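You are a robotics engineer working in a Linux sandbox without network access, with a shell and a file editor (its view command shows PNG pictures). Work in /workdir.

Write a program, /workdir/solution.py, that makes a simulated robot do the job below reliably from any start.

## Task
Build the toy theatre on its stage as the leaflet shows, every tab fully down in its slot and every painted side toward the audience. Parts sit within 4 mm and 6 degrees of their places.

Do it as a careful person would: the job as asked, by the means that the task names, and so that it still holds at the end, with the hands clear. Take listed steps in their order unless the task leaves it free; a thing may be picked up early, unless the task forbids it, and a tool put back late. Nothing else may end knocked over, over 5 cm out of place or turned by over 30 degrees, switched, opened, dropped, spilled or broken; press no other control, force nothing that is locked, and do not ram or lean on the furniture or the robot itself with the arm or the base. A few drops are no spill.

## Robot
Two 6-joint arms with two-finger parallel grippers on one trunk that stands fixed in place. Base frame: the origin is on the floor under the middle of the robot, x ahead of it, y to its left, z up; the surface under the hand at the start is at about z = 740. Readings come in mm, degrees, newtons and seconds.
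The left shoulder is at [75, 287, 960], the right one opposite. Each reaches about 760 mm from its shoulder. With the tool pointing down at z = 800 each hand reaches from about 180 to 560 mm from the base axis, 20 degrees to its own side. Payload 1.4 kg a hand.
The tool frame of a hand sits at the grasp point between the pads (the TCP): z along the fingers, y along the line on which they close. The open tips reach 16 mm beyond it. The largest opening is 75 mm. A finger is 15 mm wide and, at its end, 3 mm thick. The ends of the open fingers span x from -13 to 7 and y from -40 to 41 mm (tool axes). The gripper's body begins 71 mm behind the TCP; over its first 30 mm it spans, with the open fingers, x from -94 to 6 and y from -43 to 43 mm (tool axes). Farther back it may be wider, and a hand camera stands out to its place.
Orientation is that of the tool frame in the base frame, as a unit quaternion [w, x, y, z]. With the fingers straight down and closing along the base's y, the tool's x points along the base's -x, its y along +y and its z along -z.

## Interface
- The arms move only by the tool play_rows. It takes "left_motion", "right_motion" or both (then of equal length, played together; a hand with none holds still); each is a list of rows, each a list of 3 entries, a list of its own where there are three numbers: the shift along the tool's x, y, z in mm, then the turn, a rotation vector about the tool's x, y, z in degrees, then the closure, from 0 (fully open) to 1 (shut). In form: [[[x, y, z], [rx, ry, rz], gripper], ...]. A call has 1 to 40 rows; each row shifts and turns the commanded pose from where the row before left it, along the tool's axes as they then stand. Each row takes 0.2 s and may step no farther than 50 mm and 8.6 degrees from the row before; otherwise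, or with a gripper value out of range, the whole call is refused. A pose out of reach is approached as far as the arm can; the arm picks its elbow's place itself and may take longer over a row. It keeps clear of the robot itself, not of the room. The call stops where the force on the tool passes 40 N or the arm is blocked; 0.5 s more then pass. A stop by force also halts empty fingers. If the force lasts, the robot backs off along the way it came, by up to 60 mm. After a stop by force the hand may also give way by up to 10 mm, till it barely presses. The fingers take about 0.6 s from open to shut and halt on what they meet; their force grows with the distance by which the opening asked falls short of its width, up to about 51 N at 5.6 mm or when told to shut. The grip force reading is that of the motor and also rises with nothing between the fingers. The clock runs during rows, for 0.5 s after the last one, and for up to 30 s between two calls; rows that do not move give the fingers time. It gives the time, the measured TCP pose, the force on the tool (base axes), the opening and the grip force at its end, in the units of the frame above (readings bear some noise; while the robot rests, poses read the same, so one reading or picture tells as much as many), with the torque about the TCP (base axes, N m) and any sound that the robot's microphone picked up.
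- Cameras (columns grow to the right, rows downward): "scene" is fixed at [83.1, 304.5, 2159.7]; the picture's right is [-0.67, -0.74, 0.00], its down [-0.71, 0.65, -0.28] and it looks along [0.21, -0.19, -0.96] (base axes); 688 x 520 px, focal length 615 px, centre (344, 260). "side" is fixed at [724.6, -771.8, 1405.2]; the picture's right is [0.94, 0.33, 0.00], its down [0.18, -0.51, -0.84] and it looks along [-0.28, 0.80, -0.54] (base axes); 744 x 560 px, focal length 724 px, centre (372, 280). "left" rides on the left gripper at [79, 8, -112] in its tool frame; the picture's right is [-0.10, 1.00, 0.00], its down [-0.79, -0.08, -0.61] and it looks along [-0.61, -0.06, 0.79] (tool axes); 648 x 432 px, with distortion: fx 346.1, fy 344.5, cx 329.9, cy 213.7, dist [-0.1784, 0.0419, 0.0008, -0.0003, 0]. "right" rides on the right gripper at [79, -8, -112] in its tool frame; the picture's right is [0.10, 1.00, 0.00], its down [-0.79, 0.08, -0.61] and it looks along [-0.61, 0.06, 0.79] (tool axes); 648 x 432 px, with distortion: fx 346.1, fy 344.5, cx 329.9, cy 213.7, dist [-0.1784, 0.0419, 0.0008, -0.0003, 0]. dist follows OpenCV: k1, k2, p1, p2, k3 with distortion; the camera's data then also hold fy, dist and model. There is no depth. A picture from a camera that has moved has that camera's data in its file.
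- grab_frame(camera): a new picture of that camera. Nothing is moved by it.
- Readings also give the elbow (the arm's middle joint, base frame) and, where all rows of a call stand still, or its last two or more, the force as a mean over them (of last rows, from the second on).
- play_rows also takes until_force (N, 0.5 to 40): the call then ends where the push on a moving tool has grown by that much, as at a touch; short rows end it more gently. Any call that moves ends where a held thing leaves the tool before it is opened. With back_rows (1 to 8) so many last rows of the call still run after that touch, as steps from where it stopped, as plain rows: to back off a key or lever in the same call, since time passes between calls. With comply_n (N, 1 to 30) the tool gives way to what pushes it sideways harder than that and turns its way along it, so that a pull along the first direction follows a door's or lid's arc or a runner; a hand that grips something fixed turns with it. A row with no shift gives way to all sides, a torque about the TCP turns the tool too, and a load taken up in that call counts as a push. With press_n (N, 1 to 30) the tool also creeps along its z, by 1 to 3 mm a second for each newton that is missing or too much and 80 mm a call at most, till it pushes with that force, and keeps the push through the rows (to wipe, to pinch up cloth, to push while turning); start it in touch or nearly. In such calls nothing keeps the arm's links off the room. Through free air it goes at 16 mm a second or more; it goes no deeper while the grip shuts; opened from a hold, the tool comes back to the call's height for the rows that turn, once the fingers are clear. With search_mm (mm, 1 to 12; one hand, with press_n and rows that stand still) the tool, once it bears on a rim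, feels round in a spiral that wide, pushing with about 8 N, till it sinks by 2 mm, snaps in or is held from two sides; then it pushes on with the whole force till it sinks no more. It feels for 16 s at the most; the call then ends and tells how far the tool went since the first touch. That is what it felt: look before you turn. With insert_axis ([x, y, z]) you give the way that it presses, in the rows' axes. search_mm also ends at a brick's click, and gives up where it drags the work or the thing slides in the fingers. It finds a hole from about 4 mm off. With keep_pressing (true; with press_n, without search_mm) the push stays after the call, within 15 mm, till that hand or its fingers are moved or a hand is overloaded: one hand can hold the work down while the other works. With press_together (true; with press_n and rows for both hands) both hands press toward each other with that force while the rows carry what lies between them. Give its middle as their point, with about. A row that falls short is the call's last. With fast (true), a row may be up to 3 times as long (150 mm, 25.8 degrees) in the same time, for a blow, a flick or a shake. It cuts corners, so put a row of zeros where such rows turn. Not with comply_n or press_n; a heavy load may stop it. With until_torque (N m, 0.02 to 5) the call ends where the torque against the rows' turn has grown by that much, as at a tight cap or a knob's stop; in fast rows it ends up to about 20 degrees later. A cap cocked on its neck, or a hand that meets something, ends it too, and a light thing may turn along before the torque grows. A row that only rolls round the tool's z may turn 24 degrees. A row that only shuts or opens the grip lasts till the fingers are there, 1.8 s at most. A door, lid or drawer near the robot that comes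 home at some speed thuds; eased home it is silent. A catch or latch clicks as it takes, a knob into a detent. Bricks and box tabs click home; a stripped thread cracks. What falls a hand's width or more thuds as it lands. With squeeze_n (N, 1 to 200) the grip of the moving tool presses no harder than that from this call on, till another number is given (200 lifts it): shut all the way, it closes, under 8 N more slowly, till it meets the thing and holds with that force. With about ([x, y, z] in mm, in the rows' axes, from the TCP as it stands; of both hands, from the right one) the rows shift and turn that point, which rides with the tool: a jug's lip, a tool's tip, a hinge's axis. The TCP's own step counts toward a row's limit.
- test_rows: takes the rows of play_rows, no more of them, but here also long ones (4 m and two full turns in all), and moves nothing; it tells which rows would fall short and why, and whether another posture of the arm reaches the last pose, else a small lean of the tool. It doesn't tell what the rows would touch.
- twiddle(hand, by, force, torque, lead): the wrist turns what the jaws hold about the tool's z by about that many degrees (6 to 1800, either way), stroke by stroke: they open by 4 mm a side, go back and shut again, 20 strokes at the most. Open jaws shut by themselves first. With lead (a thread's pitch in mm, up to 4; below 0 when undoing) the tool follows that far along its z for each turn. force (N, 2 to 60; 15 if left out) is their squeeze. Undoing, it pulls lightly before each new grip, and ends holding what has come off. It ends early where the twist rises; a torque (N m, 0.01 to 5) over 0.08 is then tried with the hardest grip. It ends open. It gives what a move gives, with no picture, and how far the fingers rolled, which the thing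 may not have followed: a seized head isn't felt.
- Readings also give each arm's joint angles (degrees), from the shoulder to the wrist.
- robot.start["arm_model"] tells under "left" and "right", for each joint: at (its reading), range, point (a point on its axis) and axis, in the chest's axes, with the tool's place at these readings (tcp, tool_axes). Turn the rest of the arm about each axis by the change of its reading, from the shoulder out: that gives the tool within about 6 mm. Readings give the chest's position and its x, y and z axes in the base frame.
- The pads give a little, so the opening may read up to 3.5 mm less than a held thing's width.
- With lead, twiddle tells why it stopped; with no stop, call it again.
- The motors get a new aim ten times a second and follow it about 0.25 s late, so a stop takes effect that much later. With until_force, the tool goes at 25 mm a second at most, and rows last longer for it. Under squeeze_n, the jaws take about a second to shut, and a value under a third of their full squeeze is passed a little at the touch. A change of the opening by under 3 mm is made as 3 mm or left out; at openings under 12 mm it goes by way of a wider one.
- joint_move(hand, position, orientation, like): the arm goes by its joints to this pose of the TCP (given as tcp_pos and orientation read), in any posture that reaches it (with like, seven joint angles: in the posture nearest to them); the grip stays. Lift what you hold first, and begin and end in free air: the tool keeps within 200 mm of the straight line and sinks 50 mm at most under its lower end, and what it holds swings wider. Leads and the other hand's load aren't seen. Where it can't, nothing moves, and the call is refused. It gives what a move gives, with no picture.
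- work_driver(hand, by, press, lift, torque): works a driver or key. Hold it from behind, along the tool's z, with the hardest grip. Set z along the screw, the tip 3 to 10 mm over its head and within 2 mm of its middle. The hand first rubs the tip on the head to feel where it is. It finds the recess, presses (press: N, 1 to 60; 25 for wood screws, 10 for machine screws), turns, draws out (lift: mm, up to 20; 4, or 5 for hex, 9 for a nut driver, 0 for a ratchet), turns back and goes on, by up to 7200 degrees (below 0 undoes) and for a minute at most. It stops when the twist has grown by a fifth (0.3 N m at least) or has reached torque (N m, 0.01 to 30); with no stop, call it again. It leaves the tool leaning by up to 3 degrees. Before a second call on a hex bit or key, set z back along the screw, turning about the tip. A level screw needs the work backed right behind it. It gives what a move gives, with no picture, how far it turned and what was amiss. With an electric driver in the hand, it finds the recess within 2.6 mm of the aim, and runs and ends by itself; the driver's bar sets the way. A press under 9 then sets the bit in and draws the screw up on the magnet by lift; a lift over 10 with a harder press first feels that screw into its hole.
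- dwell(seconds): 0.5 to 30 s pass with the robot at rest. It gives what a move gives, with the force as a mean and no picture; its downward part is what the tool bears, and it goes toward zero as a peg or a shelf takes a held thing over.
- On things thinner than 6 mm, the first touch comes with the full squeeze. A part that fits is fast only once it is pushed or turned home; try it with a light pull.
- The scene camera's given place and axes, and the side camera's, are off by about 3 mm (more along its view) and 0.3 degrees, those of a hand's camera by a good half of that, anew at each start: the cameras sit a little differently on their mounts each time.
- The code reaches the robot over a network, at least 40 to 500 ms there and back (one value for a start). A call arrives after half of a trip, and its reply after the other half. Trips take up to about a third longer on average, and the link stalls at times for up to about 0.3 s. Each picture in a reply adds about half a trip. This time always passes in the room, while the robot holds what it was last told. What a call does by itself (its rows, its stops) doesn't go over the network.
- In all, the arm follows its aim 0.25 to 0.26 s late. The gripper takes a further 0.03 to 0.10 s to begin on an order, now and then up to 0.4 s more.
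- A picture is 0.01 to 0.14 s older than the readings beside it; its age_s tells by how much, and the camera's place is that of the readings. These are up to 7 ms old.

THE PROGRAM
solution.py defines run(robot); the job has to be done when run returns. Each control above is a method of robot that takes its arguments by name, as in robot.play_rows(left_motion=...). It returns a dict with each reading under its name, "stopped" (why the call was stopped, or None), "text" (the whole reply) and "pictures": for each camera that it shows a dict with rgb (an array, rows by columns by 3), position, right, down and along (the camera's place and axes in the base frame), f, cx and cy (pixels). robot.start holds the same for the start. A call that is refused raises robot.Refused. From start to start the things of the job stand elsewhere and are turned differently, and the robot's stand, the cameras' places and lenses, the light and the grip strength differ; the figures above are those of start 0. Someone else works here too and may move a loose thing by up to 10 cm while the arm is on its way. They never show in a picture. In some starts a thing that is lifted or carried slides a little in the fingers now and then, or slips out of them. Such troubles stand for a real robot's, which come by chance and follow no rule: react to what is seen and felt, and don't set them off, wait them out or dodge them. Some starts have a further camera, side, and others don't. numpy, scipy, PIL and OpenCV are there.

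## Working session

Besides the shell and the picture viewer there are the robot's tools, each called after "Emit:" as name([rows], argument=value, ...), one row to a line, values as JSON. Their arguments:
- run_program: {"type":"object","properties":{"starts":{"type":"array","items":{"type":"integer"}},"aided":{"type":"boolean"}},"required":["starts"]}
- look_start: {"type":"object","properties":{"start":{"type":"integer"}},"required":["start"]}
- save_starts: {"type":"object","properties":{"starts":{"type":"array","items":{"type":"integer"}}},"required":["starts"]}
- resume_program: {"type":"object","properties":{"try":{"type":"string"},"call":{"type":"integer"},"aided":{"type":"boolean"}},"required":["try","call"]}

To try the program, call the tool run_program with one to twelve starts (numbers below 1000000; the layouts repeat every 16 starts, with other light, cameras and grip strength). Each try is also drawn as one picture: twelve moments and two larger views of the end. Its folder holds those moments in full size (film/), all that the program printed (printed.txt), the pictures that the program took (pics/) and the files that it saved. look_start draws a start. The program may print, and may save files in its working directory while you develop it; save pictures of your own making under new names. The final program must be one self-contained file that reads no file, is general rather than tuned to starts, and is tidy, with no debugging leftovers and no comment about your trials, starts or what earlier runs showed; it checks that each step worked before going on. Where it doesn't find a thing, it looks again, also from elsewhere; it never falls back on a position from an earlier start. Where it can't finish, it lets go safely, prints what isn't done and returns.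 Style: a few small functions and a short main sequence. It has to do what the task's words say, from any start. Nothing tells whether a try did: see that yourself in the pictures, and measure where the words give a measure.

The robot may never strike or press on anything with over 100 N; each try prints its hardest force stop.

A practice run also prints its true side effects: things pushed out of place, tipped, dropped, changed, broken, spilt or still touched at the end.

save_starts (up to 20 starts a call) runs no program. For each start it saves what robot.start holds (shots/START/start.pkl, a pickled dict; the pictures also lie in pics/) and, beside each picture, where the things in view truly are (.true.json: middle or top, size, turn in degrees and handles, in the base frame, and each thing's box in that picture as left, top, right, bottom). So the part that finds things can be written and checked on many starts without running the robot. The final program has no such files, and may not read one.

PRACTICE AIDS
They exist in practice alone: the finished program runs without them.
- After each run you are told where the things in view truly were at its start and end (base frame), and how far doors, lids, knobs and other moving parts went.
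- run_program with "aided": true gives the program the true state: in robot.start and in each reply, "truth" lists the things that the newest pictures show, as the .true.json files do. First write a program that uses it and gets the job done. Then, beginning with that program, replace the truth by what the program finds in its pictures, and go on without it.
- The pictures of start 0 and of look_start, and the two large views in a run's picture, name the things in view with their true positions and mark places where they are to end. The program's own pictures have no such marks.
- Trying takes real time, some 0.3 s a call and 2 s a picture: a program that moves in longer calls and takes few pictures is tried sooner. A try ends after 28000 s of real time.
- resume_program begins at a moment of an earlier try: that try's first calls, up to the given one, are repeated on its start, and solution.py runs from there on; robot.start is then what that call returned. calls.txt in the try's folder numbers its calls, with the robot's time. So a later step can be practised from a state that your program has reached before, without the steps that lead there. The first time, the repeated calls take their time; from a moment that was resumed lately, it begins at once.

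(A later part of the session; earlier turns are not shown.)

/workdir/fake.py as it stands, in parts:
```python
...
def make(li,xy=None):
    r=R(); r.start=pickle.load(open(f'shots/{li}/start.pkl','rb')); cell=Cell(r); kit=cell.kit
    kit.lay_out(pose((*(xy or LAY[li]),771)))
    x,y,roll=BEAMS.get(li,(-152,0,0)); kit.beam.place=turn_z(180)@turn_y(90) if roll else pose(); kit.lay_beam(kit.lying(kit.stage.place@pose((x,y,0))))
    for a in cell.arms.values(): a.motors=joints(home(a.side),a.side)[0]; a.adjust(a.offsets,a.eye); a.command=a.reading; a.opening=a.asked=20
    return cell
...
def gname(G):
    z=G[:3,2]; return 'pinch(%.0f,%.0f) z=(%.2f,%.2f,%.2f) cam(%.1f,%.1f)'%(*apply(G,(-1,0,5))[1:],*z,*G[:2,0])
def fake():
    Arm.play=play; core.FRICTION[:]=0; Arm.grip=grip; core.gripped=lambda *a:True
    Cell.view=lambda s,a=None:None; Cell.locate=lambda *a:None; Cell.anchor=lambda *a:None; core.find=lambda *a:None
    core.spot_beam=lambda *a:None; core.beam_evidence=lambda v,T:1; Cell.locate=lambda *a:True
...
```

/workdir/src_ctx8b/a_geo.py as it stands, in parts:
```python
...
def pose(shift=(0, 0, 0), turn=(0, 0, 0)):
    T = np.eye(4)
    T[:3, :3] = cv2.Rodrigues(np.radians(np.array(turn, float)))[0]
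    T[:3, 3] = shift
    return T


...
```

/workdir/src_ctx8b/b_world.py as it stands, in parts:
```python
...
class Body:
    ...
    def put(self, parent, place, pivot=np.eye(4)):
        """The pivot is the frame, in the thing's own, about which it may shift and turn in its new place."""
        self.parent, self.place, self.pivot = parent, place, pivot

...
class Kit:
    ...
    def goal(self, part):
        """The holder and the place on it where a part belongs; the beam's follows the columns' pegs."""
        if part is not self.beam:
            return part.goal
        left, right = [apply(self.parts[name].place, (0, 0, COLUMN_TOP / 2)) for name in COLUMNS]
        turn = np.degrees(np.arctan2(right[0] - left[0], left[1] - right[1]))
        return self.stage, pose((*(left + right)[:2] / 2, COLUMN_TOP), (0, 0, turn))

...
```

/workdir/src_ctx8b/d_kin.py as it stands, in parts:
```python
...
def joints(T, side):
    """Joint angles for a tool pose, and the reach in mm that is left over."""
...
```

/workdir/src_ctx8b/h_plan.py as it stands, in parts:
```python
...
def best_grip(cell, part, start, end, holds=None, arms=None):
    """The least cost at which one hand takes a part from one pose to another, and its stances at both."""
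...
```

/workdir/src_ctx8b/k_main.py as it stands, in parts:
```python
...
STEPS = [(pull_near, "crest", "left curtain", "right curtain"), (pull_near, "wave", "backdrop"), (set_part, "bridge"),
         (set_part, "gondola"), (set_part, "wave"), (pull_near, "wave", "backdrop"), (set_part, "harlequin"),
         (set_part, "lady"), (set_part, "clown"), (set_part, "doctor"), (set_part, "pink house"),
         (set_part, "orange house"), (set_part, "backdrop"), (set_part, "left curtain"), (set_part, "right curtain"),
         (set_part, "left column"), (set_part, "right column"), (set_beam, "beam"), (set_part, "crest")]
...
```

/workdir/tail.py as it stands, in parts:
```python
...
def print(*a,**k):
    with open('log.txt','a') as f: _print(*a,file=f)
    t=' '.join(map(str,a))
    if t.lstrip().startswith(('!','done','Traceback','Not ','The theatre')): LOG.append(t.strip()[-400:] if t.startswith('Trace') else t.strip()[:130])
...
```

```bash
cd /workdir; cat src/i_work.py src/j_move.py src/k_main.py
```

```text
# ---------------------------------------------------------------- taking and setting parts

IN_HAND, IN_SLOT, ON_PEGS = (1.5, 0.4, 1.5, 0.3, 1.5, 0.4), (1, 1, 1.5, 1, 1, 1), (0.7, 0.7, 1.5, 0.7, 0.02, 0.4)
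HAND_SEARCHES = [pose_grid((9, 0, 9, 0, 10, 0), (1, 1, 1, 1, 1, 1)), pose_grid((21, 0, 21, 0, 30, 0), (1.5, 1, 1.5, 1, 1, 1))]
SLOT_SEARCHES = [pose_grid((1, 1, 0, 0, 4, 0), (0.5, 1, 1, 1, 0.25, 1)), raised(pose_grid((0, 3, 6, 20, 3, 0), (1, 1, 1, 1, 0.5, 1)), 6)]
PEG_SEARCHES = [raised(pose_grid((2, 2, 6, 3, 0, 0), (1, 1, 1, 0.5, 1, 1)), 5)]
NUDGES = [(0, 0), (0, 0), (1.2, 0), (-1.2, 0), (0, 1.2), (0, -1.2), (2.2, 0), (-2.2, 0)]


def approach(cell, part, stance):
    """Puts the open fingers on both sides of a part, after a look from just off it."""
    arm = stance.arm
    for _ in range(3):
        believed = part.pose
        cell.travel(arm, believed @ stance.exit, stance.opening)
        cell.locate(cell.view(arm), part.base)
        if norm(((part.pose - believed) @ stance.grip)[:3, 3]) < 9:
            arm.glide(raised(part.pose @ stance.grip, 12))
            return arm.settle(part.pose @ stance.grip)
    raise Trouble("the hand does not come to lie over it")


def leave(stance):
    """Opens the fingers and slides them off a part."""
    stance.arm.relax()
    stance.arm.grip(stance.opening)
    stance.arm.glide(stance.arm.pose @ inv(stance.grip) @ stance.exit, 6)


def pick(cell, part, stances):
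    """Takes a part up, or over from the other hand."""
    arm, pinch, giver = stances[0].arm, stances[1].grip @ PINCH, part.parent
    approach(cell, part, stances[0])
    arm.grip(0)
    if not gripped(arm, part):
        leave(stances[0])
        raise Trouble("the fingers have missed it")
    x, _, z, _, turn, _ = twist(inv(arm.pose @ PINCH) @ part.pose @ pinch)
    part.put(arm, PINCH @ pose((x, 0, z), (0, turn, 0)) @ inv(pinch), pinch)
    arm.stance = stances[1]
    if isinstance(giver, Arm):
        leave(giver.stance)
        cell.withdraw(giver)
    else:
        arm.glide(raised(arm.pose, TAB + 12), 4)
    check_hold(arm, part)


def gripped(arm, part):
    return 0.4 * part.thickness < arm.opening < part.thickness + 2


def check_hold(arm, part):
    if not gripped(arm, part):
        raise Trouble("it has left the fingers")


def measure(views, part):
    """Finds how a part sits in its slot, or the beam on its pegs."""
    find(views, part, *((ON_PEGS, PEG_SEARCHES) if part.name == "beam" else (IN_SLOT, SLOT_SEARCHES)), 12)
    part.unseen = False


def look_again(cell, part):
    """Measures a standing part with each hand's camera in turn, from a new post."""
    for arm in cell.arms.values():
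        with contextlib.suppress(Trouble):
            cell.withdraw(arm)
            post_watcher(cell, arm, part, part.base)
            view = cell.view(arm)
            if cell.anchor(view, part.base):
                return measure([view], part)
    raise Trouble(f"the {part.name} is not seen in its slot")


def both_views(cell, arm, holder):
    """A picture from each hand; the first places the holder's board, and the board places the second."""
    own, other = cell.view(arm), cell.view(cell.arms[-arm.side])
    views = [view for view, place in ((own, cell.locate), (other, cell.anchor)) if place(view, holder.base)]
    if holder.parent:
        measure(views, holder)
    return views


def watch(cell, arm, part, holder):
    """Measures a held part, which can only have slid in the plane of the pads, and the holder under it."""
    check_hold(arm, part)
    views = both_views(cell, arm, holder)
    x, _, z, _, turn, _ = twist(inv(PINCH) @ part.place @ part.pivot)
    part.place = PINCH @ pose((x, 0, z), (0, turn, 0)) @ inv(part.pivot)
    find(views, part, IN_HAND, HAND_SEARCHES, 12, 0.9)
    slide = twist(inv(part.pivot) @ arm.stance.grip @ part.place @ part.pivot)
    if max(norm(slide[:3]) / 2, abs(slide[4])) > 7 and not fits(cell, part, holder.pose @ part.seat[1]):
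        raise Trouble("it has slid too far in the fingers")


def tab_error(part, seat):
    """How far the ends of the part's tab lie beside where they belong, and how high the part is above its seat."""
    ends = np.array([(0, part.tab[1] / 2, -TAB), (0, -part.tab[1] / 2, -TAB)])
    off = apply(inv(seat) @ part.pose, ends) - ends
    return np.abs(off[:, :2]).max(), off[:, 2].max()


def insert(cell, arm, part, holder, slot):
    """Lines a held part up over its slot and lowers it; where it stays on the rim, tries again a little aside."""
    def seat():
        return holder.pose @ slot @ pose((*nudge, 0))

    def tool(height):
        return raised(seat(), part.depth + height) @ inv(part.place)

    nudge = 0, 0
    cell.travel(arm, tool(22))
    post_watcher(cell, cell.arms[-arm.side], part, holder.base)
    arm.settle(tool(12))
    watch(cell, arm, part, holder)
    for nudge in NUDGES:
        for allowed in (0.8, 0.9, 1.0, 1.2):
            for _ in range(5):
                arm.settle(tool(4))
                if tab_error(part, seat())[0] < allowed - 0.1:
                    break
            watch(cell, arm, part, holder)
            miss, height = tab_error(part, seat())
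            if miss < allowed:
                break
        arm.sink(height - part.depth + 8)
        for radius in (1.5, 2.5):
            if tab_error(part, seat())[1] > part.depth - 5.5:
                arm.rub(radius)
        if tab_error(part, seat())[1] < part.depth - 2.5:
            arm.sink(part.depth - 3)
        height = tab_error(part, seat())[1]
        if height < 3.2:
            return
        arm.glide(raised(arm.pose, part.depth + 10 - height), 4)
    raise Trouble("it does not go into its place")


def release(cell, arm, part, holder, slot):
    """Lets go of a part and measures how it sits."""
    part.put(holder, slot)
    part.unseen = True
    leave(arm.stance)
    with contextlib.suppress(Trouble):
        measure(both_views(cell, arm, holder), part)


def seated(kit, part):
    holder, slot = kit.goal(part)
    off = np.abs(twist(inv(slot) @ part.place))
    return part.parent is holder and not part.unseen and off[:3].max() < 3 and off[3:].max() < 4.5


def first_fit(cell, part, seats):
    return next((seat for seat in seats if fits(cell, part, seat[0].pose @ seat[1])), part.seat)


def set_part(cell, part):
    """Takes a part to its goal, if need be by way of a free slot, till it is seen to sit there."""
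    for _ in range(5):
        if part.unseen:
            look_again(cell, part)
        if seated(cell.kit, part):
            return
        if isinstance(part.parent, Arm) and part.seat:
            part.seat = first_fit(cell, part, [cell.kit.goal(part), *free_slots(cell.kit, part)])
        else:
            cost, part.seat, stances = next_move(cell, part)
            if cost == np.inf:
                raise Trouble("no grip reaches both its place and its goal")
            pick(cell, part, stances)
        arm = part.parent
        insert(cell, arm, part, *part.seat)
        release(cell, arm, part, *part.seat)
    raise Trouble("it does not sit fully down")


# ---------------------------------------------------------------- the beam

def lay_down(cell, arm, part, spot):
    cell.travel(arm, raised(spot, 25) @ inv(part.place))
    arm.settle(raised(spot, 6) @ inv(part.place))
    arm.sink(12)
    check_hold(arm, part)
    cell.kit.lay_beam(spot)
    leave(arm.stance)


def resting_places(cell, beam):
    """Free places for the beam across the middle of a rack."""
    spots = [cell.kit.lying(rack.place @ pose((0, 12 * side, 0), (0, 0, turn)))
             for side, rack in cell.kit.racks.items() for turn in (0, 180)]
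    return [spot for spot in spots if cell.gap(dots(beam, raised(spot, 20)), beam) > 10]


def park_beam(cell, beam):
    """Lays the beam on a rack, rather not with its pattern turned away."""
    least, best = np.inf, None
    for spot in resting_places(cell, beam):
        cost, stances = best_grip(cell, beam, beam.pose, spot)
        if cost - 10 * spot[0, 0] < least:
            least, best = cost - 10 * spot[0, 0], (stances, spot)
    if best is None:
        raise Trouble("the beam cannot be laid on a rack")
    pick(cell, beam, best[0])
    lay_down(cell, beam.parent, beam, best[1])


def taking_over(cell, part, T, stance):
    """What it would cost the other hand to take a part to its goal from the hand that holds it at this pose."""
    arm, (holder, slot) = stance.arm, cell.kit.goal(part)
    before = [(each, dict(vars(each))) for each in (arm, part)]
    arm.pose, arm.q, arm.opening = T @ stance.grip, arm.need(T @ stance.grip), part.thickness
    part.put(arm, inv(stance.grip))
    cost = best_grip(cell, part, part.pose, holder.pose @ slot)[0]
    for each, values in before:
        vars(each).update(values)
    return cost


def offer_beam(cell, beam):
    """Takes up the beam that isn't upright, off its middle, and holds it out with its top toward the other hand."""
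    least, best = np.inf, None
    for side, tilt, turn, x, y in itertools.product((1, -1), (45, 80), (90, -90), (340, 400), (75, -75)):
        meeting = pose((x, 0, 1030)) @ turn_x(-side * tilt) @ turn_z(turn) @ pose(turn=twist(beam.pose)[3:]) @ inv(beam.middle)
        if meeting[2, 2] > -0.3 and side * meeting[1, 2] < -0.5:
            holds = [hold @ pose((0, y, 0)) for hold in beam.holds[::3]]
            cost, stances = best_grip(cell, beam, beam.pose, meeting, holds, [cell.arms[side]])
            cost += taking_over(cell, beam, meeting, stances[1]) if stances else 0
            if cost < least:
                least, best = cost, (stances, meeting)
    if best is None:
        raise Trouble("the beam cannot be passed from hand to hand")
    pick(cell, beam, best[0])
    cell.travel(beam.parent, best[1] @ inv(beam.place))


def set_beam(cell, beam):
    if beam.parent is None:
        overview(cell)
        inspect_beam(cell)
        beam.seat = None
        if beam.place[2, 2] < 0.5:
            offer_beam(cell, beam)
        elif next_move(cell, beam)[0] == np.inf:
            park_beam(cell, beam)
    set_part(cell, beam)


# ---------------------------------------------------------------- bringing far boards within reach

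NEAR = {"stage": 432, "left rack": 398, "right rack": 420}   # x of a board's middle at which all its slots are in reach


def pull_near(cell, handle, *needed):
    """Where needed parts are out of reach, pulls a board nearer, with a finger behind a part that stands in it."""
    thing, beam = handle.parent, cell.kit.beam
    free_hands(cell)
    if thing.place[0, 3] < NEAR[thing.name] + 8 or all(next_move(cell, part)[0] < 26 for part in needed):
        return
    for _ in range(4):
        overview(cell)
        distance = thing.place[0, 3] - NEAR[thing.name]
        if distance < 8:
            return
        pulled, points = pose((-distance, 0, 0)), dots(beam, beam.place)
        swept = min(thing.distance(points + (x, 0, 0, 0)) for x in np.linspace(0, distance, 12))
        if swept < 6 and points[:, 2].min() < MAT_TOP + 8:
            park_beam(cell, beam)
        cost, stances = best_grip(cell, handle, handle.pose, pulled @ handle.pose, [pose((0, -handle.place[1, 3], 16))])
        if cost == np.inf:
            break
        approach(cell, handle, stances[0])
        stances[0].arm.shove(handle.pose @ stances[0].grip, -distance - (stances[0].opening - CARD) / 2)
        thing.place = pulled @ thing.place
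        leave(stances[1])
    raise Trouble(f"the {thing.name} does not come within reach")


def push_back(cell, thing):
    """Pushes a board back toward where it stood, with shut fingertips on its front, beside its middle to steer it."""
    def tool():
        aside = 4 * twist(inv(thing.first) @ thing.place)[5]
        front = thing.place @ pose((thing.low[0] - 12, np.clip(aside, -40, 40), -7))
        return front @ turn_y(-pitch) @ turn_z(roll) @ DOWN @ pose((1, 0, -16))

    def has_room(T):
        q = arm.solve(T, 8)
        return q is not None and cell.gap(arm_spheres(q, arm.side, 0), None) > 4

    arm = cell.arms[1 if thing.place[1, 3] > 0 else -1]
    for _ in range(5):
        distance = min(thing.first[0, 3] - thing.place[0, 3], 50)
        if distance < 18:
            return
        for pitch, roll in itertools.product((20, 10, 30, 0, 40), (90, -90)):
            if has_room(tool()) and has_room(raised(tool(), 30)) and arm.solve(pose((distance + 12, 0, 0)) @ tool()) is not None:
                break
        else:
            break
        cell.travel(arm, raised(tool(), 30), 0)
        cell.locate(cell.view(arm), thing)
        arm.settle(tool())
        arm.shove(tool(), distance + 9)
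        thing.place = pose((distance, 0, 0)) @ thing.place
        arm.glide(pose((-10, 0, 30)) @ arm.pose)
        cell.locate(cell.view(arm), thing)
    raise Trouble(f"the {thing.name} is not back in its place")


# ---------------------------------------------------------------- the job

STEPS = [(pull_near, "crest", "left curtain", "right curtain"), (pull_near, "wave", "backdrop"), (set_part, "bridge"),
         (set_part, "gondola"), (set_part, "wave"), (pull_near, "wave", "backdrop"), (set_part, "harlequin"),
         (set_part, "lady"), (set_part, "clown"), (set_part, "doctor"), (set_part, "pink house"),
         (set_part, "orange house"), (set_part, "backdrop"), (set_part, "left curtain"), (set_part, "right curtain"),
         (set_part, "left column"), (set_part, "right column"), (set_beam, "beam"), (set_part, "crest")]


def put_away(cell, arm, part):
    """Sets a held part into a free slot, or the beam on a rack."""
    if part is cell.kit.beam:
        for spot in resting_places(cell, part):
            if fits(cell, part, spot):
                return lay_down(cell, arm, part, spot)
    else:
        part.seat = first_fit(cell, part, free_slots(cell.kit, part))
        insert(cell, arm, part, *part.seat)
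        release(cell, arm, part, *part.seat)


def free_hands(cell):
    """Puts away what the hands hold; failing that, lets go of it just over whatever is below."""
    for arm in cell.arms.values():
        if cell.held(arm):
            with contextlib.suppress(Trouble):
                put_away(cell, arm, cell.held(arm))
        part = cell.held(arm)
        if part:
            way = (arm.solve(raised(arm.pose, -depth)) for depth in range(0, 300, 4))
            arm.follow(list(itertools.takewhile(lambda q: q is not None and cell.clearance(arm, q, arm.opening) > 2, way)))
            part.put(None, part.pose)
            arm.grip(part.thickness + 12)


def note_loss(kit, part):
    """A part that has left the fingers is sought in the nearest slot, the beam also wherever it may lie."""
    def distance(seat):
        return norm((seat[0].pose @ seat[1] - part.pose)[:3, 3])

    seat = min([kit.goal(part), *free_slots(kit, part)], key=distance)
    if part is kit.beam and distance(seat) > 30:
        kit.lay_beam(kit.lying(kit.stage.place @ pose((-150, 0, 0))))
    else:
        part.put(*seat)
        part.unseen = True


def recover(cell):
    """Feels what the hands still hold, takes the free ones away and finds the kit again."""
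    for arm in cell.arms.values():
        part = cell.held(arm)
        if part:
            arm.grip(0)
            if not gripped(arm, part):
                note_loss(cell.kit, part)
    with contextlib.suppress(Trouble):
        overview(cell)


def attempt(cell, step, *things):
    """Does a step, in four tries at the most; tells whether it worked."""
    for again in range(4):
        try:
            if again:
                recover(cell)
            step(cell, *things)
            return True
        except (Trouble, cell.robot.Refused) as trouble:
            print(f"{step.__name__} {things[0].name if things else ''}: {trouble}")
    return False


def build(cell):
    for step, *names in STEPS:
        if not attempt(cell, step, *map(cell.kit.parts.get, names)) and step is not pull_near:
            return


def run(robot):
    cell = Cell(robot)
    if attempt(cell, survey):
        build(cell)
    attempt(cell, free_hands)
    for thing in cell.kit.boards:
        attempt(cell, push_back, thing)
    attempt(cell, overview)
    undone = [name for name, part in cell.kit.parts.items() if not seated(cell.kit, part)]
    print("Not in place: " + ", ".join(undone) if undone else "The theatre is built.")
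```

```bash
cd /workdir; cat mk.py tail1.py ed1.py; cat dbg.py | head -150; cat t82.py; ls runs | tail -12; ls runs/026_start56 | head -50
```

```text
"""mk.py tail [state.pkl]: builds solution.py, with a saved state embedded for resume_program"""
import sys,base64,subprocess
s=open('dbgtail.py').read()
if len(sys.argv)>2:
    s+='STATE=%r\n'%base64.b64encode(open(sys.argv[2],'rb').read()).decode()
    s+='''def resumed(robot):
    st=pickle.loads(base64.b64decode(STATE)); r=Counter(robot,st['call']); r.start=dict(robot.start); r.start.update(START)
    r.start['pictures']={k:dict(v,rgb=np.zeros((432,648,3),'u1')) for k,v in START['pictures'].items()}
    cell=Cell(r); restore(cell,st); D['cell']=cell; return cell
'''
    import pickle,json,glob,os,numpy as np
    d=os.path.dirname(sys.argv[2]); st=pickle.load(open('shots/%d/start.pkl'%(int(d.split('start')[1])%16),'rb'))
    keep={k:v for k,v in st.items() if k.startswith(('left_','right_','arm_model'))}
    keep['pictures']={n:{k:v for k,v in st['pictures'][n].items() if k!='rgb'} for n in ('left','right')}
    s+='START=pickle.loads(base64.b64decode(%r))\n'%base64.b64encode(pickle.dumps(keep)).decode()
open('tail.py','w').write(s+open(sys.argv[1]).read()); subprocess.run(['./build.sh','tail.py'])
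def main(robot):
    cell=resumed(robot)
    for step,*names in STEPS[13:]: step(cell,*[cell.kit.parts[n] for n in names])
def rep(f,a,b,n=1):
    s=open('src/'+f).read(); assert s.count(a)>=1,(f,a); assert n==0 or s.count(a)==n,(f,a,s.count(a)); open('src/'+f,'w').write(s.replace(a,b))
def between(f,a,b,new):
    s=open('src/'+f).read(); i=s.index(a); j=s.index(b,i) if b else len(s); open('src/'+f,'w').write(s[:i]+new+s[j:])
import numpy as np, cv2, pickle, time
from core import *
np.set_printoptions(precision=2,suppress=True,linewidth=200)
def overlay(view,bodies,scale=1.5,crop=None,gain=1.4):
    im=cv2.resize(np.clip(view.image*gain,0,255).astype('u1'),None,fx=scale,fy=scale,interpolation=cv2.INTER_CUBIC)[...,::-1].copy()
    for b in bodies:
        s=view.edges(b)
        if not len(s): continue
        T=inv(view.pose)@b.pose; m,n,ok=view.measure(T,s,2); p=view.project(apply(T,s[:,:3])); e=np.abs(((p-m)*n).sum(1))
        for (u,v),o,ee in zip(p,ok,e):
            cv2.circle(im,(int(((u+.5)*scale-.5)*16),int(((v+.5)*scale-.5)*16)),14,(0,255,0) if o and ee<.8 else (0,0,255) if o else (255,0,255),-1,cv2.LINE_AA,4)
    if crop is not None: im=im[int(crop[1]*scale):int(crop[3]*scale),int(crop[0]*scale):int(crop[2]*scale)]
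    return im
def sheet(ims,n):
    H=max(a.shape[0] for a in ims);W=max(a.shape[1] for a in ims); ims=[np.pad(a,((0,H-a.shape[0]),(0,W-a.shape[1]),(0,0))) for a in ims]
    ims+= [ims[0]*0]*(-len(ims)%n)
    return np.vstack([np.hstack(ims[i:i+n]) for i in range(0,len(ims),n)])
def plane(view,o,a,b,na,nb):
    A,B=np.meshgrid(np.arange(na),np.arange(nb)); P=np.array(o,float)+A[...,None]*np.array(a,float)+B[...,None]*np.array(b,float)
    return np.clip(cv2.remap(view.image,view.project(apply(inv(view.pose),P)).astype('f4'),None,cv2.INTER_CUBIC),0,255).astype('u1')[...,::-1].copy()
from dbg import *
import fake,core,sys
fake.fake()
for li in map(int,sys.argv[1:]):
  for pull in (0,38,55,70):
    cell=fake.make(li); kit=cell.kit
    kit.racks[1].place[0,3]=min(kit.racks[1].place[0,3],398); kit.racks[-1].place[0,3]=min(kit.racks[-1].place[0,3],420)
    kit.stage.place=pose((-pull,0,0))@kit.stage.place; kit.lay_beam(pose((0,-900,0))@kit.beam.place); out=[]
    for f,n,*m in STEPS[2:15]:
        p=kit.parts[n]
        if f is set_part:
            if n in('pink house','orange house','backdrop','left curtain','right curtain'):
                c,(h,s),st=next_move(cell,p); out.append('%s %.0f%s'%(n[:6],c,'' if st is None else ' slack %.0f%s'%(joints(h.pose@s@st[1].grip,st[1].arm.side)[1],'' if s is p.goal[1] else ' via')))
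            p.put(*p.goal)
    print(li,fake.LAY[li],pull,out,flush=True)
022_start44
023_start36
024_start44
025_start36
026_start50
026_start52
026_start54
026_start55
026_start56
026_start59
026_start60
026_start63
calls.txt
film
film.png
log.txt
pics
printed.txt
solution.py
st_040_cal.pkl
st_043_pull_crest.pkl
st_043_pull_wave.pkl
st_074_bridge.pkl
st_103_gondola.pkl
st_134_wave.pkl
st_165_pull_wave.pkl
st_212_harlequin.pkl
st_240_lady.pkl
st_276_clown.pkl
st_318_doctor.pkl
st_344_pink_house.pkl
st_372_orange_house.pkl
st_396_backdrop.pkl
st_421_left_curtain.pkl
st_491_right_curtain.pkl
st_516_left_column.pkl
st_570_right_column.pkl
st_594_setbeam.pkl
st_601_beam.pkl
st_624_crest.pkl
st_654_push_stage.pkl
st_677_push_left_rack.pkl
st_702_push_right_rack.pkl
st_704_end.pkl
view_001.pkl
view_002.pkl
view_003.pkl
view_004.pkl
view_005.pkl
view_006.pkl
view_007.pkl
view_008.pkl
view_009.pkl
view_010.pkl
view_011.pkl
view_012.pkl
view_013.pkl
view_014.pkl
view_015.pkl
view_016.pkl
view_017.pkl
view_018.pkl
```

```bash
cd /workdir; cat dbgtail.py; cat fake.py | head -70; grep -n "left curtain" -A0 runs/026_start56/log.txt | head; sed -n '/== left curtain/,/== right curtain/p' runs/026_start56/log.txt | cut -c1-200 | head -70
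```

```text
# ================= DEBUG
import pickle, time, traceback, base64, sys
np.set_printoptions(precision=1,suppress=True,linewidth=200)
_print=print; LOG=[]
def print(*a,**k):
    with open('log.txt','a') as f: _print(*a,file=f)
    t=' '.join(map(str,a))
    if t.lstrip().startswith(('!','done','Traceback','Not ','The theatre')): LOG.append(t.strip()[-400:] if t.startswith('Trace') else t.strip()[:130])
class Counter:
    def __init__(s,r,n0=0): s._r=r; s.n=n0; s.start=r.start; s.Refused=r.Refused; s.t=0; s.pics=0; s.last=None
    def __getattr__(s,k):
        f=getattr(s._r,k)
        def g(**kw):
            r=f(**kw); s.n+=1; s.t=r.get('time',s.t); s.pics+=k=='grab_frame'; s.last=r
            if r.get('stopped'): print('   !stopped c%d'%s.n,k,r['stopped'][:120])
            for key in r:
                if 'out of reach' in key or 'sound' in key or 'heard' in key: print('   ! c%d'%s.n,key[:80],str(r[key])[:80])
            return r
        return g
def _overlay(view,bodies,scale=1.0,gain=1.3):
    im=cv2.resize(np.clip(view.image*gain,0,255).astype('u1'),None,fx=scale,fy=scale,interpolation=cv2.INTER_CUBIC)[...,::-1].copy()
    for b in bodies:
        s=view.edges(b)
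        if not len(s): continue
        T=inv(view.pose)@b.pose; m,n,ok=view.measure(T,s,2); p=view.project(apply(T,s[:,:3])); e=np.abs(((p-m)*n).sum(1))
        for (u,v),o,ee in zip(p,ok,e):
            cv2.circle(im,(int(((u+.5)*scale-.5)*16),int(((v+.5)*scale-.5)*16)),10,(0,255,0) if o and ee<.8 else (0,0,255) if o else (255,0,255),-1,cv2.LINE_AA,4)
    return im
T0=time.time(); D={'cell':None,'k':0,'pic':0}
ARMKEYS=('offsets','trim','way','eye','command','asked','motors','opening','aim','landings')
def state(cell):
    kit=cell.kit; idx=lambda p: None if p is None else ('arm',p.side) if isinstance(p,Arm) else ('thing',kit.things.index(p))
    return dict(call=cell.robot.n,things=[(idx(t.parent),t.place,t.first,t.pivot) for t in kit.things],scene_error=cell.scene_error,
        arms={s:{k:getattr(a,k) for k in ARMKEYS} for s,a in cell.arms.items()})
def restore(cell,st):
    kit=cell.kit; kit.lay_out(st['things'][0][2]); cell.scene_error=st['scene_error']
    for t,(par,place,first,pivot) in zip(kit.things,st['things']):
        t.put(None if par is None else cell.arms[par[1]] if par[0]=='arm' else kit.things[par[1]],place,pivot); t.first=first
    for s,a in cell.arms.items():
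        for k,v in st['arms'][s].items(): setattr(a,k,v)
        a.adjust(a.offsets,a.eye)
def save(tag):
    cell=D['cell']; pickle.dump(state(cell),open('st_%03d_%s.pkl'%(cell.robot.n,tag.replace(' ','_')),'wb'))
def wrap(name,after=None,before=None,cls=None):
    if not cls and name not in globals(): return
    f=getattr(cls,name) if cls else globals()[name]
    def g(*a,**k):
        if before: before(*a)
        r=f(*a,**k)
        if after: after(r,*a)
        return r
    g.__name__=name
    setattr(cls,name,g) if cls else globals().__setitem__(name,g)
    for i,s in enumerate(STEPS):
        if s[0] is f: STEPS[i]=(g,*s[1:])
_view=Cell.view
def view_(self,arm=None):
    D['cell']=self; v=_view(self,arm); D['pic']+=1; v.n=D['pic']
    pickle.dump((state(self),arm.name if arm else 'scene',v.pose),open('view_%03d.pkl'%v.n,'wb')); return v
Cell.view=view_
_find=find
def find(views,body,*a):
    p0=body.place; board=body in D['cell'].kit.boards
    try:
        fit=_find(views,body,*a)
        if board: print('       loc v%d %s n%d %.2f at%s'%(views[-1].n,body.name,fit.count,fit.share,twist(inv(body.first)@body.place)))
        else: print('     fit v%d %s n%d %.2f mv%s'%(views[-1].n,body.name[:8],fit.count,fit.share,twist(inv(p0)@body.place)))
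        return fit
    except Trouble:
        print('   !find failed v%d'%views[-1].n,body.name); raise
def stamp(): r=D['cell'].robot; return 't%.0f c%d p%d r%.0f'%(r.t,r.n,r.pics,time.time()-T0)
def gname(G): return 'pinch(%.0f,%.0f) z=(%.2f,%.2f,%.2f)'%(*apply(G,(-1,0,5))[1:],*G[:3,2])
wrap('set_part',before=lambda cell,part: (save(part.name),print('== %s %s'%(part.name,stamp()))))
wrap('pull_near',before=lambda cell,part,*a: (save('pull '+part.name),print('== pull %s %s'%(part.parent.name,stamp()))))
wrap('push_back',before=lambda cell,b: (save('push '+b.name),print('== push %s %s'%(b.name,stamp()))))
wrap('pick',before=lambda cell,part,st: print('   pick %s %s %s cost %.1f %s open %d'%(part.name,stamp(),st[0].arm.name,st[0].cost,gname(st[0].grip),st[0].opening)))
wrap('set_beam',before=lambda cell,part: save('setbeam'))
wrap('insert',before=lambda cell,arm,part,holder,slot: print('   insert',stamp(),holder.name,slot[:3,3]))
wrap('tab_error',after=lambda r,part,seat: print('       tab %.2f h %.1f'%r,twist(inv(seat)@part.pose@pose((0,0,-TAB)))))
wrap('look_again',before=lambda cell,part: print('   !look again',part.name,stamp()))
wrap('release',after=lambda r,cell,arm,part,holder,slot: print('   released',part.name,seated(cell.kit,part),twist(inv(slot)@part.place)))
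wrap('grip',cls=Arm,after=lambda r,a,o: print('       grip',o,a.opening))
wrap("rub",cls=Arm,after=lambda r,a,o: print("       rub",o))
wrap('shove',cls=Arm,after=lambda r,a,T,d: print('       shove %.0f'%d,stamp(),(a.pose-T)[:3,3]))
wrap('sighting',after=lambda r,cell,arm,thing: r is None and print('   no sighting',arm.name,thing.name,D['pic']))
wrap('calibrate',after=lambda r,cell: (save('cal'),print('cal',stamp(),twist(cell.kit.stage.place),[a.offsets for a in cell.arms.values()])))
wrap('inspect_beam',after=lambda r,cell: print('beam',stamp(),twist(inv(cell.kit.stage.first)@cell.kit.beam.place)))
wrap('spot_beam',after=lambda r,kit,view: print('       spot',twist(inv(kit.stage.first)@kit.beam.place)))
_init=Trouble.__init__
def init_(self,*a): _init(self,*a); print('   !TROUBLE',*a,D['cell'] and stamp(),[f.name for f in traceback.extract_stack()[:-1] if len(f.name)>1][-5:])
Trouble.__init__=init_
_run=run
def run(robot):
    try: main(robot); print('done',stamp()); save('end')
    except Exception: print(traceback.format_exc())
    _print('\n'.join(LOG[:4]+LOG[4:][-4:]))
def main(robot): _run(Counter(robot))
"""offline stand-in for the robot: perfect arms, no pictures"""
from dbg import *
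import core
LAY=[(485,40),(388,21),(490,-4),(392,112),(388,46),(446,-85),(429,57),(480,154),(484,132),(439,-2),(523,52),(439,112),(529,111),(431,18),(386,22),(377,71)]
BEAMS={5:(-218,118,1),7:(-215,160,1),12:(-172,82,0),4:(-180,-32,0),13:(-152,0,0)}
class R: pass
def make(li,xy=None):
    r=R(); r.start=pickle.load(open(f'shots/{li}/start.pkl','rb')); cell=Cell(r); kit=cell.kit
    kit.lay_out(pose((*(xy or LAY[li]),771)))
    x,y,roll=BEAMS.get(li,(-152,0,0)); kit.beam.place=turn_z(180)@turn_y(90) if roll else pose(); kit.lay_beam(kit.lying(kit.stage.place@pose((x,y,0))))
    for a in cell.arms.values(): a.motors=joints(home(a.side),a.side)[0]; a.adjust(a.offsets,a.eye); a.command=a.reading; a.opening=a.asked=20
    return cell
def play(self,commands,**o):
    self.rows=getattr(self,'rows',0)+len(commands); self.motors=commands[-1]; self.opening=self.asked; self.adjust(self.offsets,self.eye)
def grip(self,o): self.asked=self.opening=o
def gname(G):
    z=G[:3,2]; return 'pinch(%.0f,%.0f) z=(%.2f,%.2f,%.2f) cam(%.1f,%.1f)'%(*apply(G,(-1,0,5))[1:],*z,*G[:2,0])
def fake():
    Arm.play=play; core.FRICTION[:]=0; Arm.grip=grip; core.gripped=lambda *a:True
    Cell.view=lambda s,a=None:None; Cell.locate=lambda *a:None; Cell.anchor=lambda *a:None; core.find=lambda *a:None
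    core.spot_beam=lambda *a:None; core.beam_evidence=lambda v,T:1; Cell.locate=lambda *a:True
if __name__=='__main__':
  import sys,traceback
  fake(); Q=[0]; V='-v' in sys.argv
  for li in map(int,[a for a in sys.argv[1:] if a[0]!='-']):
    cell=make(li); print('layout',li,LAY[li],end='\n' if V else ' '); kit=cell.kit
    o=core.next_move
    def np_(cell,part):
        t=time.time(); r=o(cell,part); c,(h,s),st=r
        if st is None: return r
        arm,G=st[0].arm,st[0].grip
        if Q[0]: pass
        elif V: print('  %-14s'%part.name,arm.name,'->',h.name,s[:2,3],'cost %.1f'%c,gname(G),'open',[x.opening for x in st],'%.1fs'%(time.time()-t),end=' ')
        else: print('%s:%s%.0f'%(part.name[:4] if ' ' not in part.name else part.name[0]+part.name.split()[1][:3],arm.name[0].upper(),c),end=' ')
        return r
    core.next_move=np_
    for f,n,*more in [(lambda c,p:inspect_beam(c),'beam')]+STEPS+[(push_back,b) for b in kit.boards]:
        t=time.time(); r0=[getattr(a,'rows',0) for a in cell.arms.values()]; p=kit.parts.get(n,n)
        try:
            b=p.parent; x0=b and b.place[0,3]; b0=kit.beam.place; Q[0]=f is pull_near; f(cell,p,*[kit.parts[m] for m in more])
            if f is pull_near and x0!=b.place[0,3]: print('[pull %s %.0f%s]'%(b.name,x0-b.place[0,3],' parked' if norm(b0-kit.beam.place)>5 else ''),end=' ')
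        except Trouble as e:
            print('\n   !!',f.__name__,p.name,'TROUBLE',e,[fr.name for fr in traceback.extract_tb(e.__traceback__)][1:],end=' ')
            if f in(set_part,set_beam): p.put(*kit.goal(p))
            for a in cell.arms.values(): a.motors=joints(home(a.side),a.side)[0]; a.adjust(a.offsets,a.eye)
        if V: print('| %.1fs rows'%(time.time()-t),[getattr(a,'rows',0)-x for a,x in zip(cell.arms.values(),r0)])
    core.next_move=o; print(flush=True)
323:== left curtain t1185 c421 p106 r1251
324:   pick left curtain t1185 c421 p106 r1254 right cost 10.6 pinch(2,90) z=(0.00,0.77,-0.64) open 29
--
365:   released left curtain False [-0.4  0.3  0.1 -0.4  0.2 -0.5]
366:   pick left curtain t1295 c462 p117 r1376 left cost 6.2 pinch(-4,108) z=(0.00,-0.00,-1.00) open 29
--
391:   released left curtain True [-0.2 -0.2 -0.2 -0.5 -0.1  0.6]
== left curtain t1185 c421 p106 r1251
   pick left curtain t1185 c421 p106 r1254 right cost 10.6 pinch(2,90) z=(0.00,0.77,-0.64) open 29
       grip 0 2.2
   insert t1215 c428 p107 r1271 stage [-54.  -96.6   0. ]
       loc v108 stage n161 0.88 at[-36.3   0.5  -0.2   0.3   0.2  -1. ]
       loc v109 stage n150 0.93 at[-33.9  -2.8   1.6  -0.4  -0.   -1.2]
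     fit v109 left cur n123 0.59 mv[ 0.2  2.8 -0.8 -0.5  0.1  0.2]
       tab 2.12 h 14.4 [-2.1  0.8  2.4  0.   0.2  0.2]
       tab 1.25 h 16.2 [-0.6  1.2  4.2  0.2  0.1  0. ]
       tab 0.24 h 16.2 [ 0.2  0.1  4.1 -0.2 -0.1 -0.1]
       loc v110 stage n165 0.90 at[-36.5   1.3  -0.1   0.3   0.2  -0.9]
       loc v111 stage n145 0.92 at[-33.3  -2.8   2.4  -0.4  -0.1  -1.2]
     fit v111 left cur n145 0.68 mv[ 0.2  0.2 -0.  -0.3 -0.   0.2]
       tab 0.45 h 16.2 [ 0.4 -0.4  4.1 -0.5 -0.3 -0.2]
       tab 1.07 h 7.5 [ 1.  -0.3 -4.5 -0.4 -0.5 -0.2]
       rub 1.5
       tab 1.72 h 7.6 [ 1.7 -0.3 -4.5 -0.2 -0.4 -0.1]
       rub 2.5
       tab 3.43 h 7.6 [ 3.4 -1.7 -4.5 -0.2 -0.4 -0.4]
       tab 1.54 h 6.1 [ 1.4 -0.2 -6.  -0.3 -0.1 -0.6]
       tab 0.31 h 15.9 [ 0.3  0.2  3.9 -0.2 -0.   0.2]
       loc v112 stage n171 0.91 at[-36.5   1.2  -0.3   0.3   0.2  -0.9]
       loc v113 stage n148 0.89 at[-32.4  -2.7   3.3  -0.4  -0.2  -1.2]
     fit v113 left cur n149 0.76 mv[-0.9  1.   1.2  0.3  0.2 -0. ]
       tab 1.34 h 17.2 [-0.9  1.3  5.2  0.1  0.2 -0.1]
       tab 0.82 h 14.8 [-0.8  0.3  2.7  0.1  0.1 -0. ]
       tab 0.95 h 16.3 [-0.9  0.   4.2  0.1  0.   0.1]
       tab 0.91 h 16.9 [ 0.6  0.9  4.9 -0.1 -0.   0. ]
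       tab 1.01 h 15.1 [-1.  -0.3  3.1 -0.   0.1  0. ]
       tab 1.17 h 16.8 [ 1.2  0.3  4.8 -0.2 -0.1 -0.1]
       loc v114 stage n178 0.91 at[-36.1   0.9  -0.2   0.2   0.1  -1. ]
       loc v115 stage n147 0.89 at[-31.9  -2.7   3.9  -0.4  -0.3  -1.2]
     fit v115 left cur n164 0.75 mv[-0.9  0.   0.1  0.1  0.2 -0. ]
       tab 0.80 h 16.8 [ 0.8  0.5  4.8 -0.1 -0.  -0. ]
       tab 0.18 h 3.3 [-0.1  0.2 -8.7 -0.1  0.1  0. ]
       tab 0.18 h 3.3 [-0.1  0.2 -8.7 -0.1  0.1  0. ]
       tab 0.18 h 3.3 [-0.1  0.2 -8.7 -0.1  0.1  0. ]
       tab 0.36 h -0.5 [ -0.3   0.1 -12.5  -0.1   0.1  -0. ]
       grip 29.0 29.0
       loc v116 stage n119 0.93 at[-35.5   1.7   1.2   0.3   0.   -0.9]
       loc v117 stage n156 0.91 at[-31.6  -2.6   4.3  -0.5  -0.4  -1.2]
     fit v117 left cur n194 0.79 mv[-0.4  0.3  0.1 -0.4  0.2 -0.5]
   released left curtain False [-0.4  0.3  0.1 -0.4  0.2 -0.5]
   pick left curtain t1295 c462 p117 r1376 left cost 6.2 pinch(-4,108) z=(0.00,-0.00,-1.00) open 29
       loc v118 stage n129 0.94 at[-33.8  -4.4   1.7  -0.4   0.3  -1.5]
       grip 0 2.2
   insert t1334 c471 p118 r1398 stage [-54.   96.6   0. ]
       loc v119 stage n272 0.92 at[-34.7  -1.1  -1.1   0.3   0.1  -1.3]
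       loc v120 stage n103 0.87 at[-34.4  -0.4   1.1   0.2   0.1  -1.4]
     fit v120 left cur n201 0.86 mv[-0.   0.3 -1.6  0.2 -0.  -0.2]
       tab 0.56 h 15.9 [ 0.1  0.6  3.9  0.1 -0.2 -0. ]
       loc v121 stage n258 0.92 at[-34.9  -0.9  -1.2   0.3   0.1  -1.4]
       loc v122 stage n106 0.89 at[-34.   -0.3   1.5   0.2   0.1  -1.5]
     fit v122 left cur n155 0.77 mv[ 0.   1.1  3.2  0.5 -0.  -0.2]
       tab 1.51 h 19.2 [ 0.3  1.5  7.1  0.6 -0.2  0.1]
       tab 0.75 h 16.2 [-0.7 -0.2  4.2 -0.1  0.1  0.2]
       loc v123 stage n275 0.93 at[-34.8  -0.9  -0.9   0.2   0.   -1.4]
       loc v124 stage n102 0.89 at[-33.8  -0.2   1.9   0.3   0.1  -1.5]
     fit v124 left cur n164 0.88 mv[ 0.  -0.6 -2.6 -0.4 -0.  -0.2]
       tab 0.89 h 13.6 [-0.7 -0.9  1.5 -0.4  0.1  0.2]
       tab 0.44 h 5.2 [-0.2  0.4 -6.9 -0.   0.   0.2]
       tab 0.44 h 5.2 [-0.2  0.4 -6.9 -0.   0.   0.2]
       tab 0.44 h 5.2 [-0.2  0.4 -6.9 -0.   0.   0.2]
       tab 0.34 h -0.2 [ -0.3   0.2 -12.2  -0.    0.1   0.2]
       grip 29.0 29.0
       loc v125 stage n269 0.93 at[-35.1  -1.2   0.5  -0.1   0.2  -1.4]
       loc v126 stage n111 0.89 at[-33.4   0.1   2.7   0.4   0.1  -1.5]
     fit v126 left cur n163 0.87 mv[-0.2 -0.2 -0.2 -0.5 -0.1  0.6]
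   released left curtain True [-0.2 -0.2 -0.2 -0.5 -0.1  0.6]
== right curtain t1384 c491 p126 r1463
```

```bash
cd /workdir; grep -n -A22 "^def straighten" src_ctx7a/i_work.py; for s in 50 52 54 55 56 59 60 63; do echo $s $(grep "^cal" runs/026_start$s/log.txt | cut -d'[' -f2) $(grep "released backdrop" runs/026_start$s/log.txt); grep -E "shove" runs/026_start$s/log.txt | awk '{printf "%s ", $2}'; echo; done
cat > t83.py <<'E'
from dbg import *
import fake,core,sys
fake.fake()
for li in map(int,sys.argv[1:]):
  for pull in (20,30,40):
    cell=fake.make(li); kit=cell.kit
    kit.stage.place=pose((-pull,0,0))@kit.stage.place
    for f,n,*m in STEPS:
        if f is not pull_near: kit.parts[n].put(*kit.goal(kit.parts[n]))
    out=[]
    for n in ('backdrop','clown','harlequin','wave','gondola','bridge','pink house','left curtain'):
        p=kit.parts[n]; c,st=best_grip(cell,p,p.pose,p.pose)
        out.append('%s %.0f'%(n[:6],c)+('' if st is None or n!='backdrop' else ' '+st[0].arm.name+fake.gname(st[0].grip)+' slack %.0f'%joints(p.pose@st[0].grip,st[0].arm.side)[1]))
    print(li,pull,out,flush=True)
E
python3 t83.py 10 12 2 1
```

```text
115:def straighten(cell, arm, part, holder, slot):
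116-    """Where a tall card leans in its slot, stands it upright between fingers that stop short of gripping it."""
117-    for _ in range(2):
118-        if seated(cell.kit, part) and abs((inv(slot) @ part.place @ part.middle)[0, 3]) > 2.8:
119-            part.place = slot
120-            approach(cell, part, arm.stance)
121-            arm.grip(part.thickness + 2.5)
122-            release(cell, arm, part, holder, slot)
123-
124-
125-def seated(kit, part):
126-    holder, slot = kit.goal(part)
127-    off = np.abs(twist(inv(slot) @ part.place))
128-    return part.parent is holder and off[:3].max() < 3 and off[3:].max() < 4.5
129-
130-
131-def set_part(cell, part):
132-    for _ in range(5):
133-        if seated(cell.kit, part):
134-            return
135-        if not isinstance(part.parent, Arm) or part.seat is None:
136-            cost, part.seat, stances = next_move(cell, part)
137-            if cost == np.inf:
50 488.7 -6.9 770.9 -0. -0. -0.3] released backdrop True [ 0.1 -0.1 0.3 -0. -0.1 0. ]
-55 -80 59 53 
52 388.1 42.9 771.2 -0. -0. -1.5] released backdrop True [ 0.2 0.3 0. -0.1 0. 0.1]

54 432.5 44.2 773.7 -0. -0. -2.4] released backdrop True [ 0.6 1.3 -0.4 0.2 0.3 0.3]
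-35 
55 479.7 149.1 772.3 0. 0. -0.5] released backdrop True [ 0.1 0.1 -0.5 0.1 0.2 -0.2]
-46 -73 -61 59 59 42 
56 472.6 137. 772.3 0. 0. 0.2] released backdrop True [ 0.3 0.3 0.2 0. 2.3 -0.1]
-62 -50 44 54 
59 441.9 114.1 770.2 0. 0. -0.1] released backdrop True [0.2 0.1 0.4 0. 0. 0.1]
-32 
60 529.1 116.3 769.7 -0. -0. 1.9] released backdrop True [ 0.5 -0.1 -0.1 -0.1 -0.2 0. ]
-105 -110 -103 59 57 59 59 59 52 
63 375.3 78.4 771.6 -0. -0. 2.9] released backdrop True [-0. 0.1 0.3 -0.1 -1.4 0.2]

10 20 ['backdr 28 rightpinch(-92,90) z=(0.00,0.94,-0.34) cam(-0.0,-0.3) slack 28', 'clown inf', 'harleq inf', 'wave 25', 'gondol 19', 'bridge inf', 'pink h 17', 'left c inf']
10 30 ['backdr 23 rightpinch(-90,126) z=(0.00,0.87,-0.50) cam(-0.0,0.5) slack 27', 'clown inf', 'harleq inf', 'wave 24', 'gondol 18', 'bridge inf', 'pink h 17', 'left c inf']
10 40 ['backdr 21 rightpinch(-90,126) z=(0.00,0.87,-0.50) cam(-0.0,0.5) slack 37', 'clown inf', 'harleq inf', 'wave 24', 'gondol 17', 'bridge inf', 'pink h 16', 'left c inf']
12 20 ['backdr 32 rightpinch(-92,90) z=(0.00,0.94,-0.34) cam(-0.0,-0.3) slack 19', 'clown inf', 'harleq inf', 'wave 24', 'gondol 18', 'bridge inf', 'pink h 20', 'left c inf']
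12 30 ['backdr 27 rightpinch(-92,90) z=(0.00,0.94,-0.34) cam(-0.0,-0.3) slack 29', 'clown inf', 'harleq inf', 'wave 23', 'gondol 17', 'bridge inf', 'pink h 19', 'left c inf']
12 40 ['backdr 25 rightpinch(-92,90) z=(0.00,0.94,-0.34) cam(-0.0,-0.3) slack 38', 'clown inf', 'harleq inf', 'wave 23', 'gondol 16', 'bridge inf', 'pink h 19', 'left c inf']
2 20 ['backdr 20 leftpinch(90,126) z=(0.00,-0.87,-0.50) cam(-0.0,-0.5) slack 46', 'clown inf', 'harleq inf', 'wave 24', 'gondol 18', 'bridge inf', 'pink h 16', 'left c inf']
2 30 ['backdr 18 rightpinch(-75,126) z=(0.00,0.64,-0.77) cam(-0.0,0.8) slack 40', 'clown inf', 'harleq inf', 'wave 23', 'gondol 17', 'bridge inf', 'pink h 15', 'left c inf']
2 40 ['backdr 17 rightpinch(-75,126) z=(0.00,0.64,-0.77) cam(-0.0,0.8) slack 50', 'clown inf', 'harleq inf', 'wave 22', 'gondol 16', 'bridge inf', 'pink h 15', 'left c inf']
1 20 ['backdr 12 leftpinch(0,126) z=(0.00,-0.50,-0.87) cam(-0.0,0.9) slack 64', 'clown inf', 'harleq inf', 'wave 21', 'gondol 14', 'bridge inf', 'pink h 14', 'left c inf']
1 30 ['backdr 11 leftpinch(0,126) z=(0.00,-0.50,-0.87) cam(-0.0,0.9) slack 72', 'clown inf', 'harleq inf', 'wave 21', 'gondol 14', 'bridge inf', 'pink h 14', 'left c inf']
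1 40 ['backdr 11 leftpinch(0,126) z=(0.00,-0.50,-0.87) cam(-0.0,0.9) slack 80', 'clown inf', 'harleq inf', 'wave 20', 'gondol 14', 'bridge inf', 'pink h 14', 'left c inf']
```

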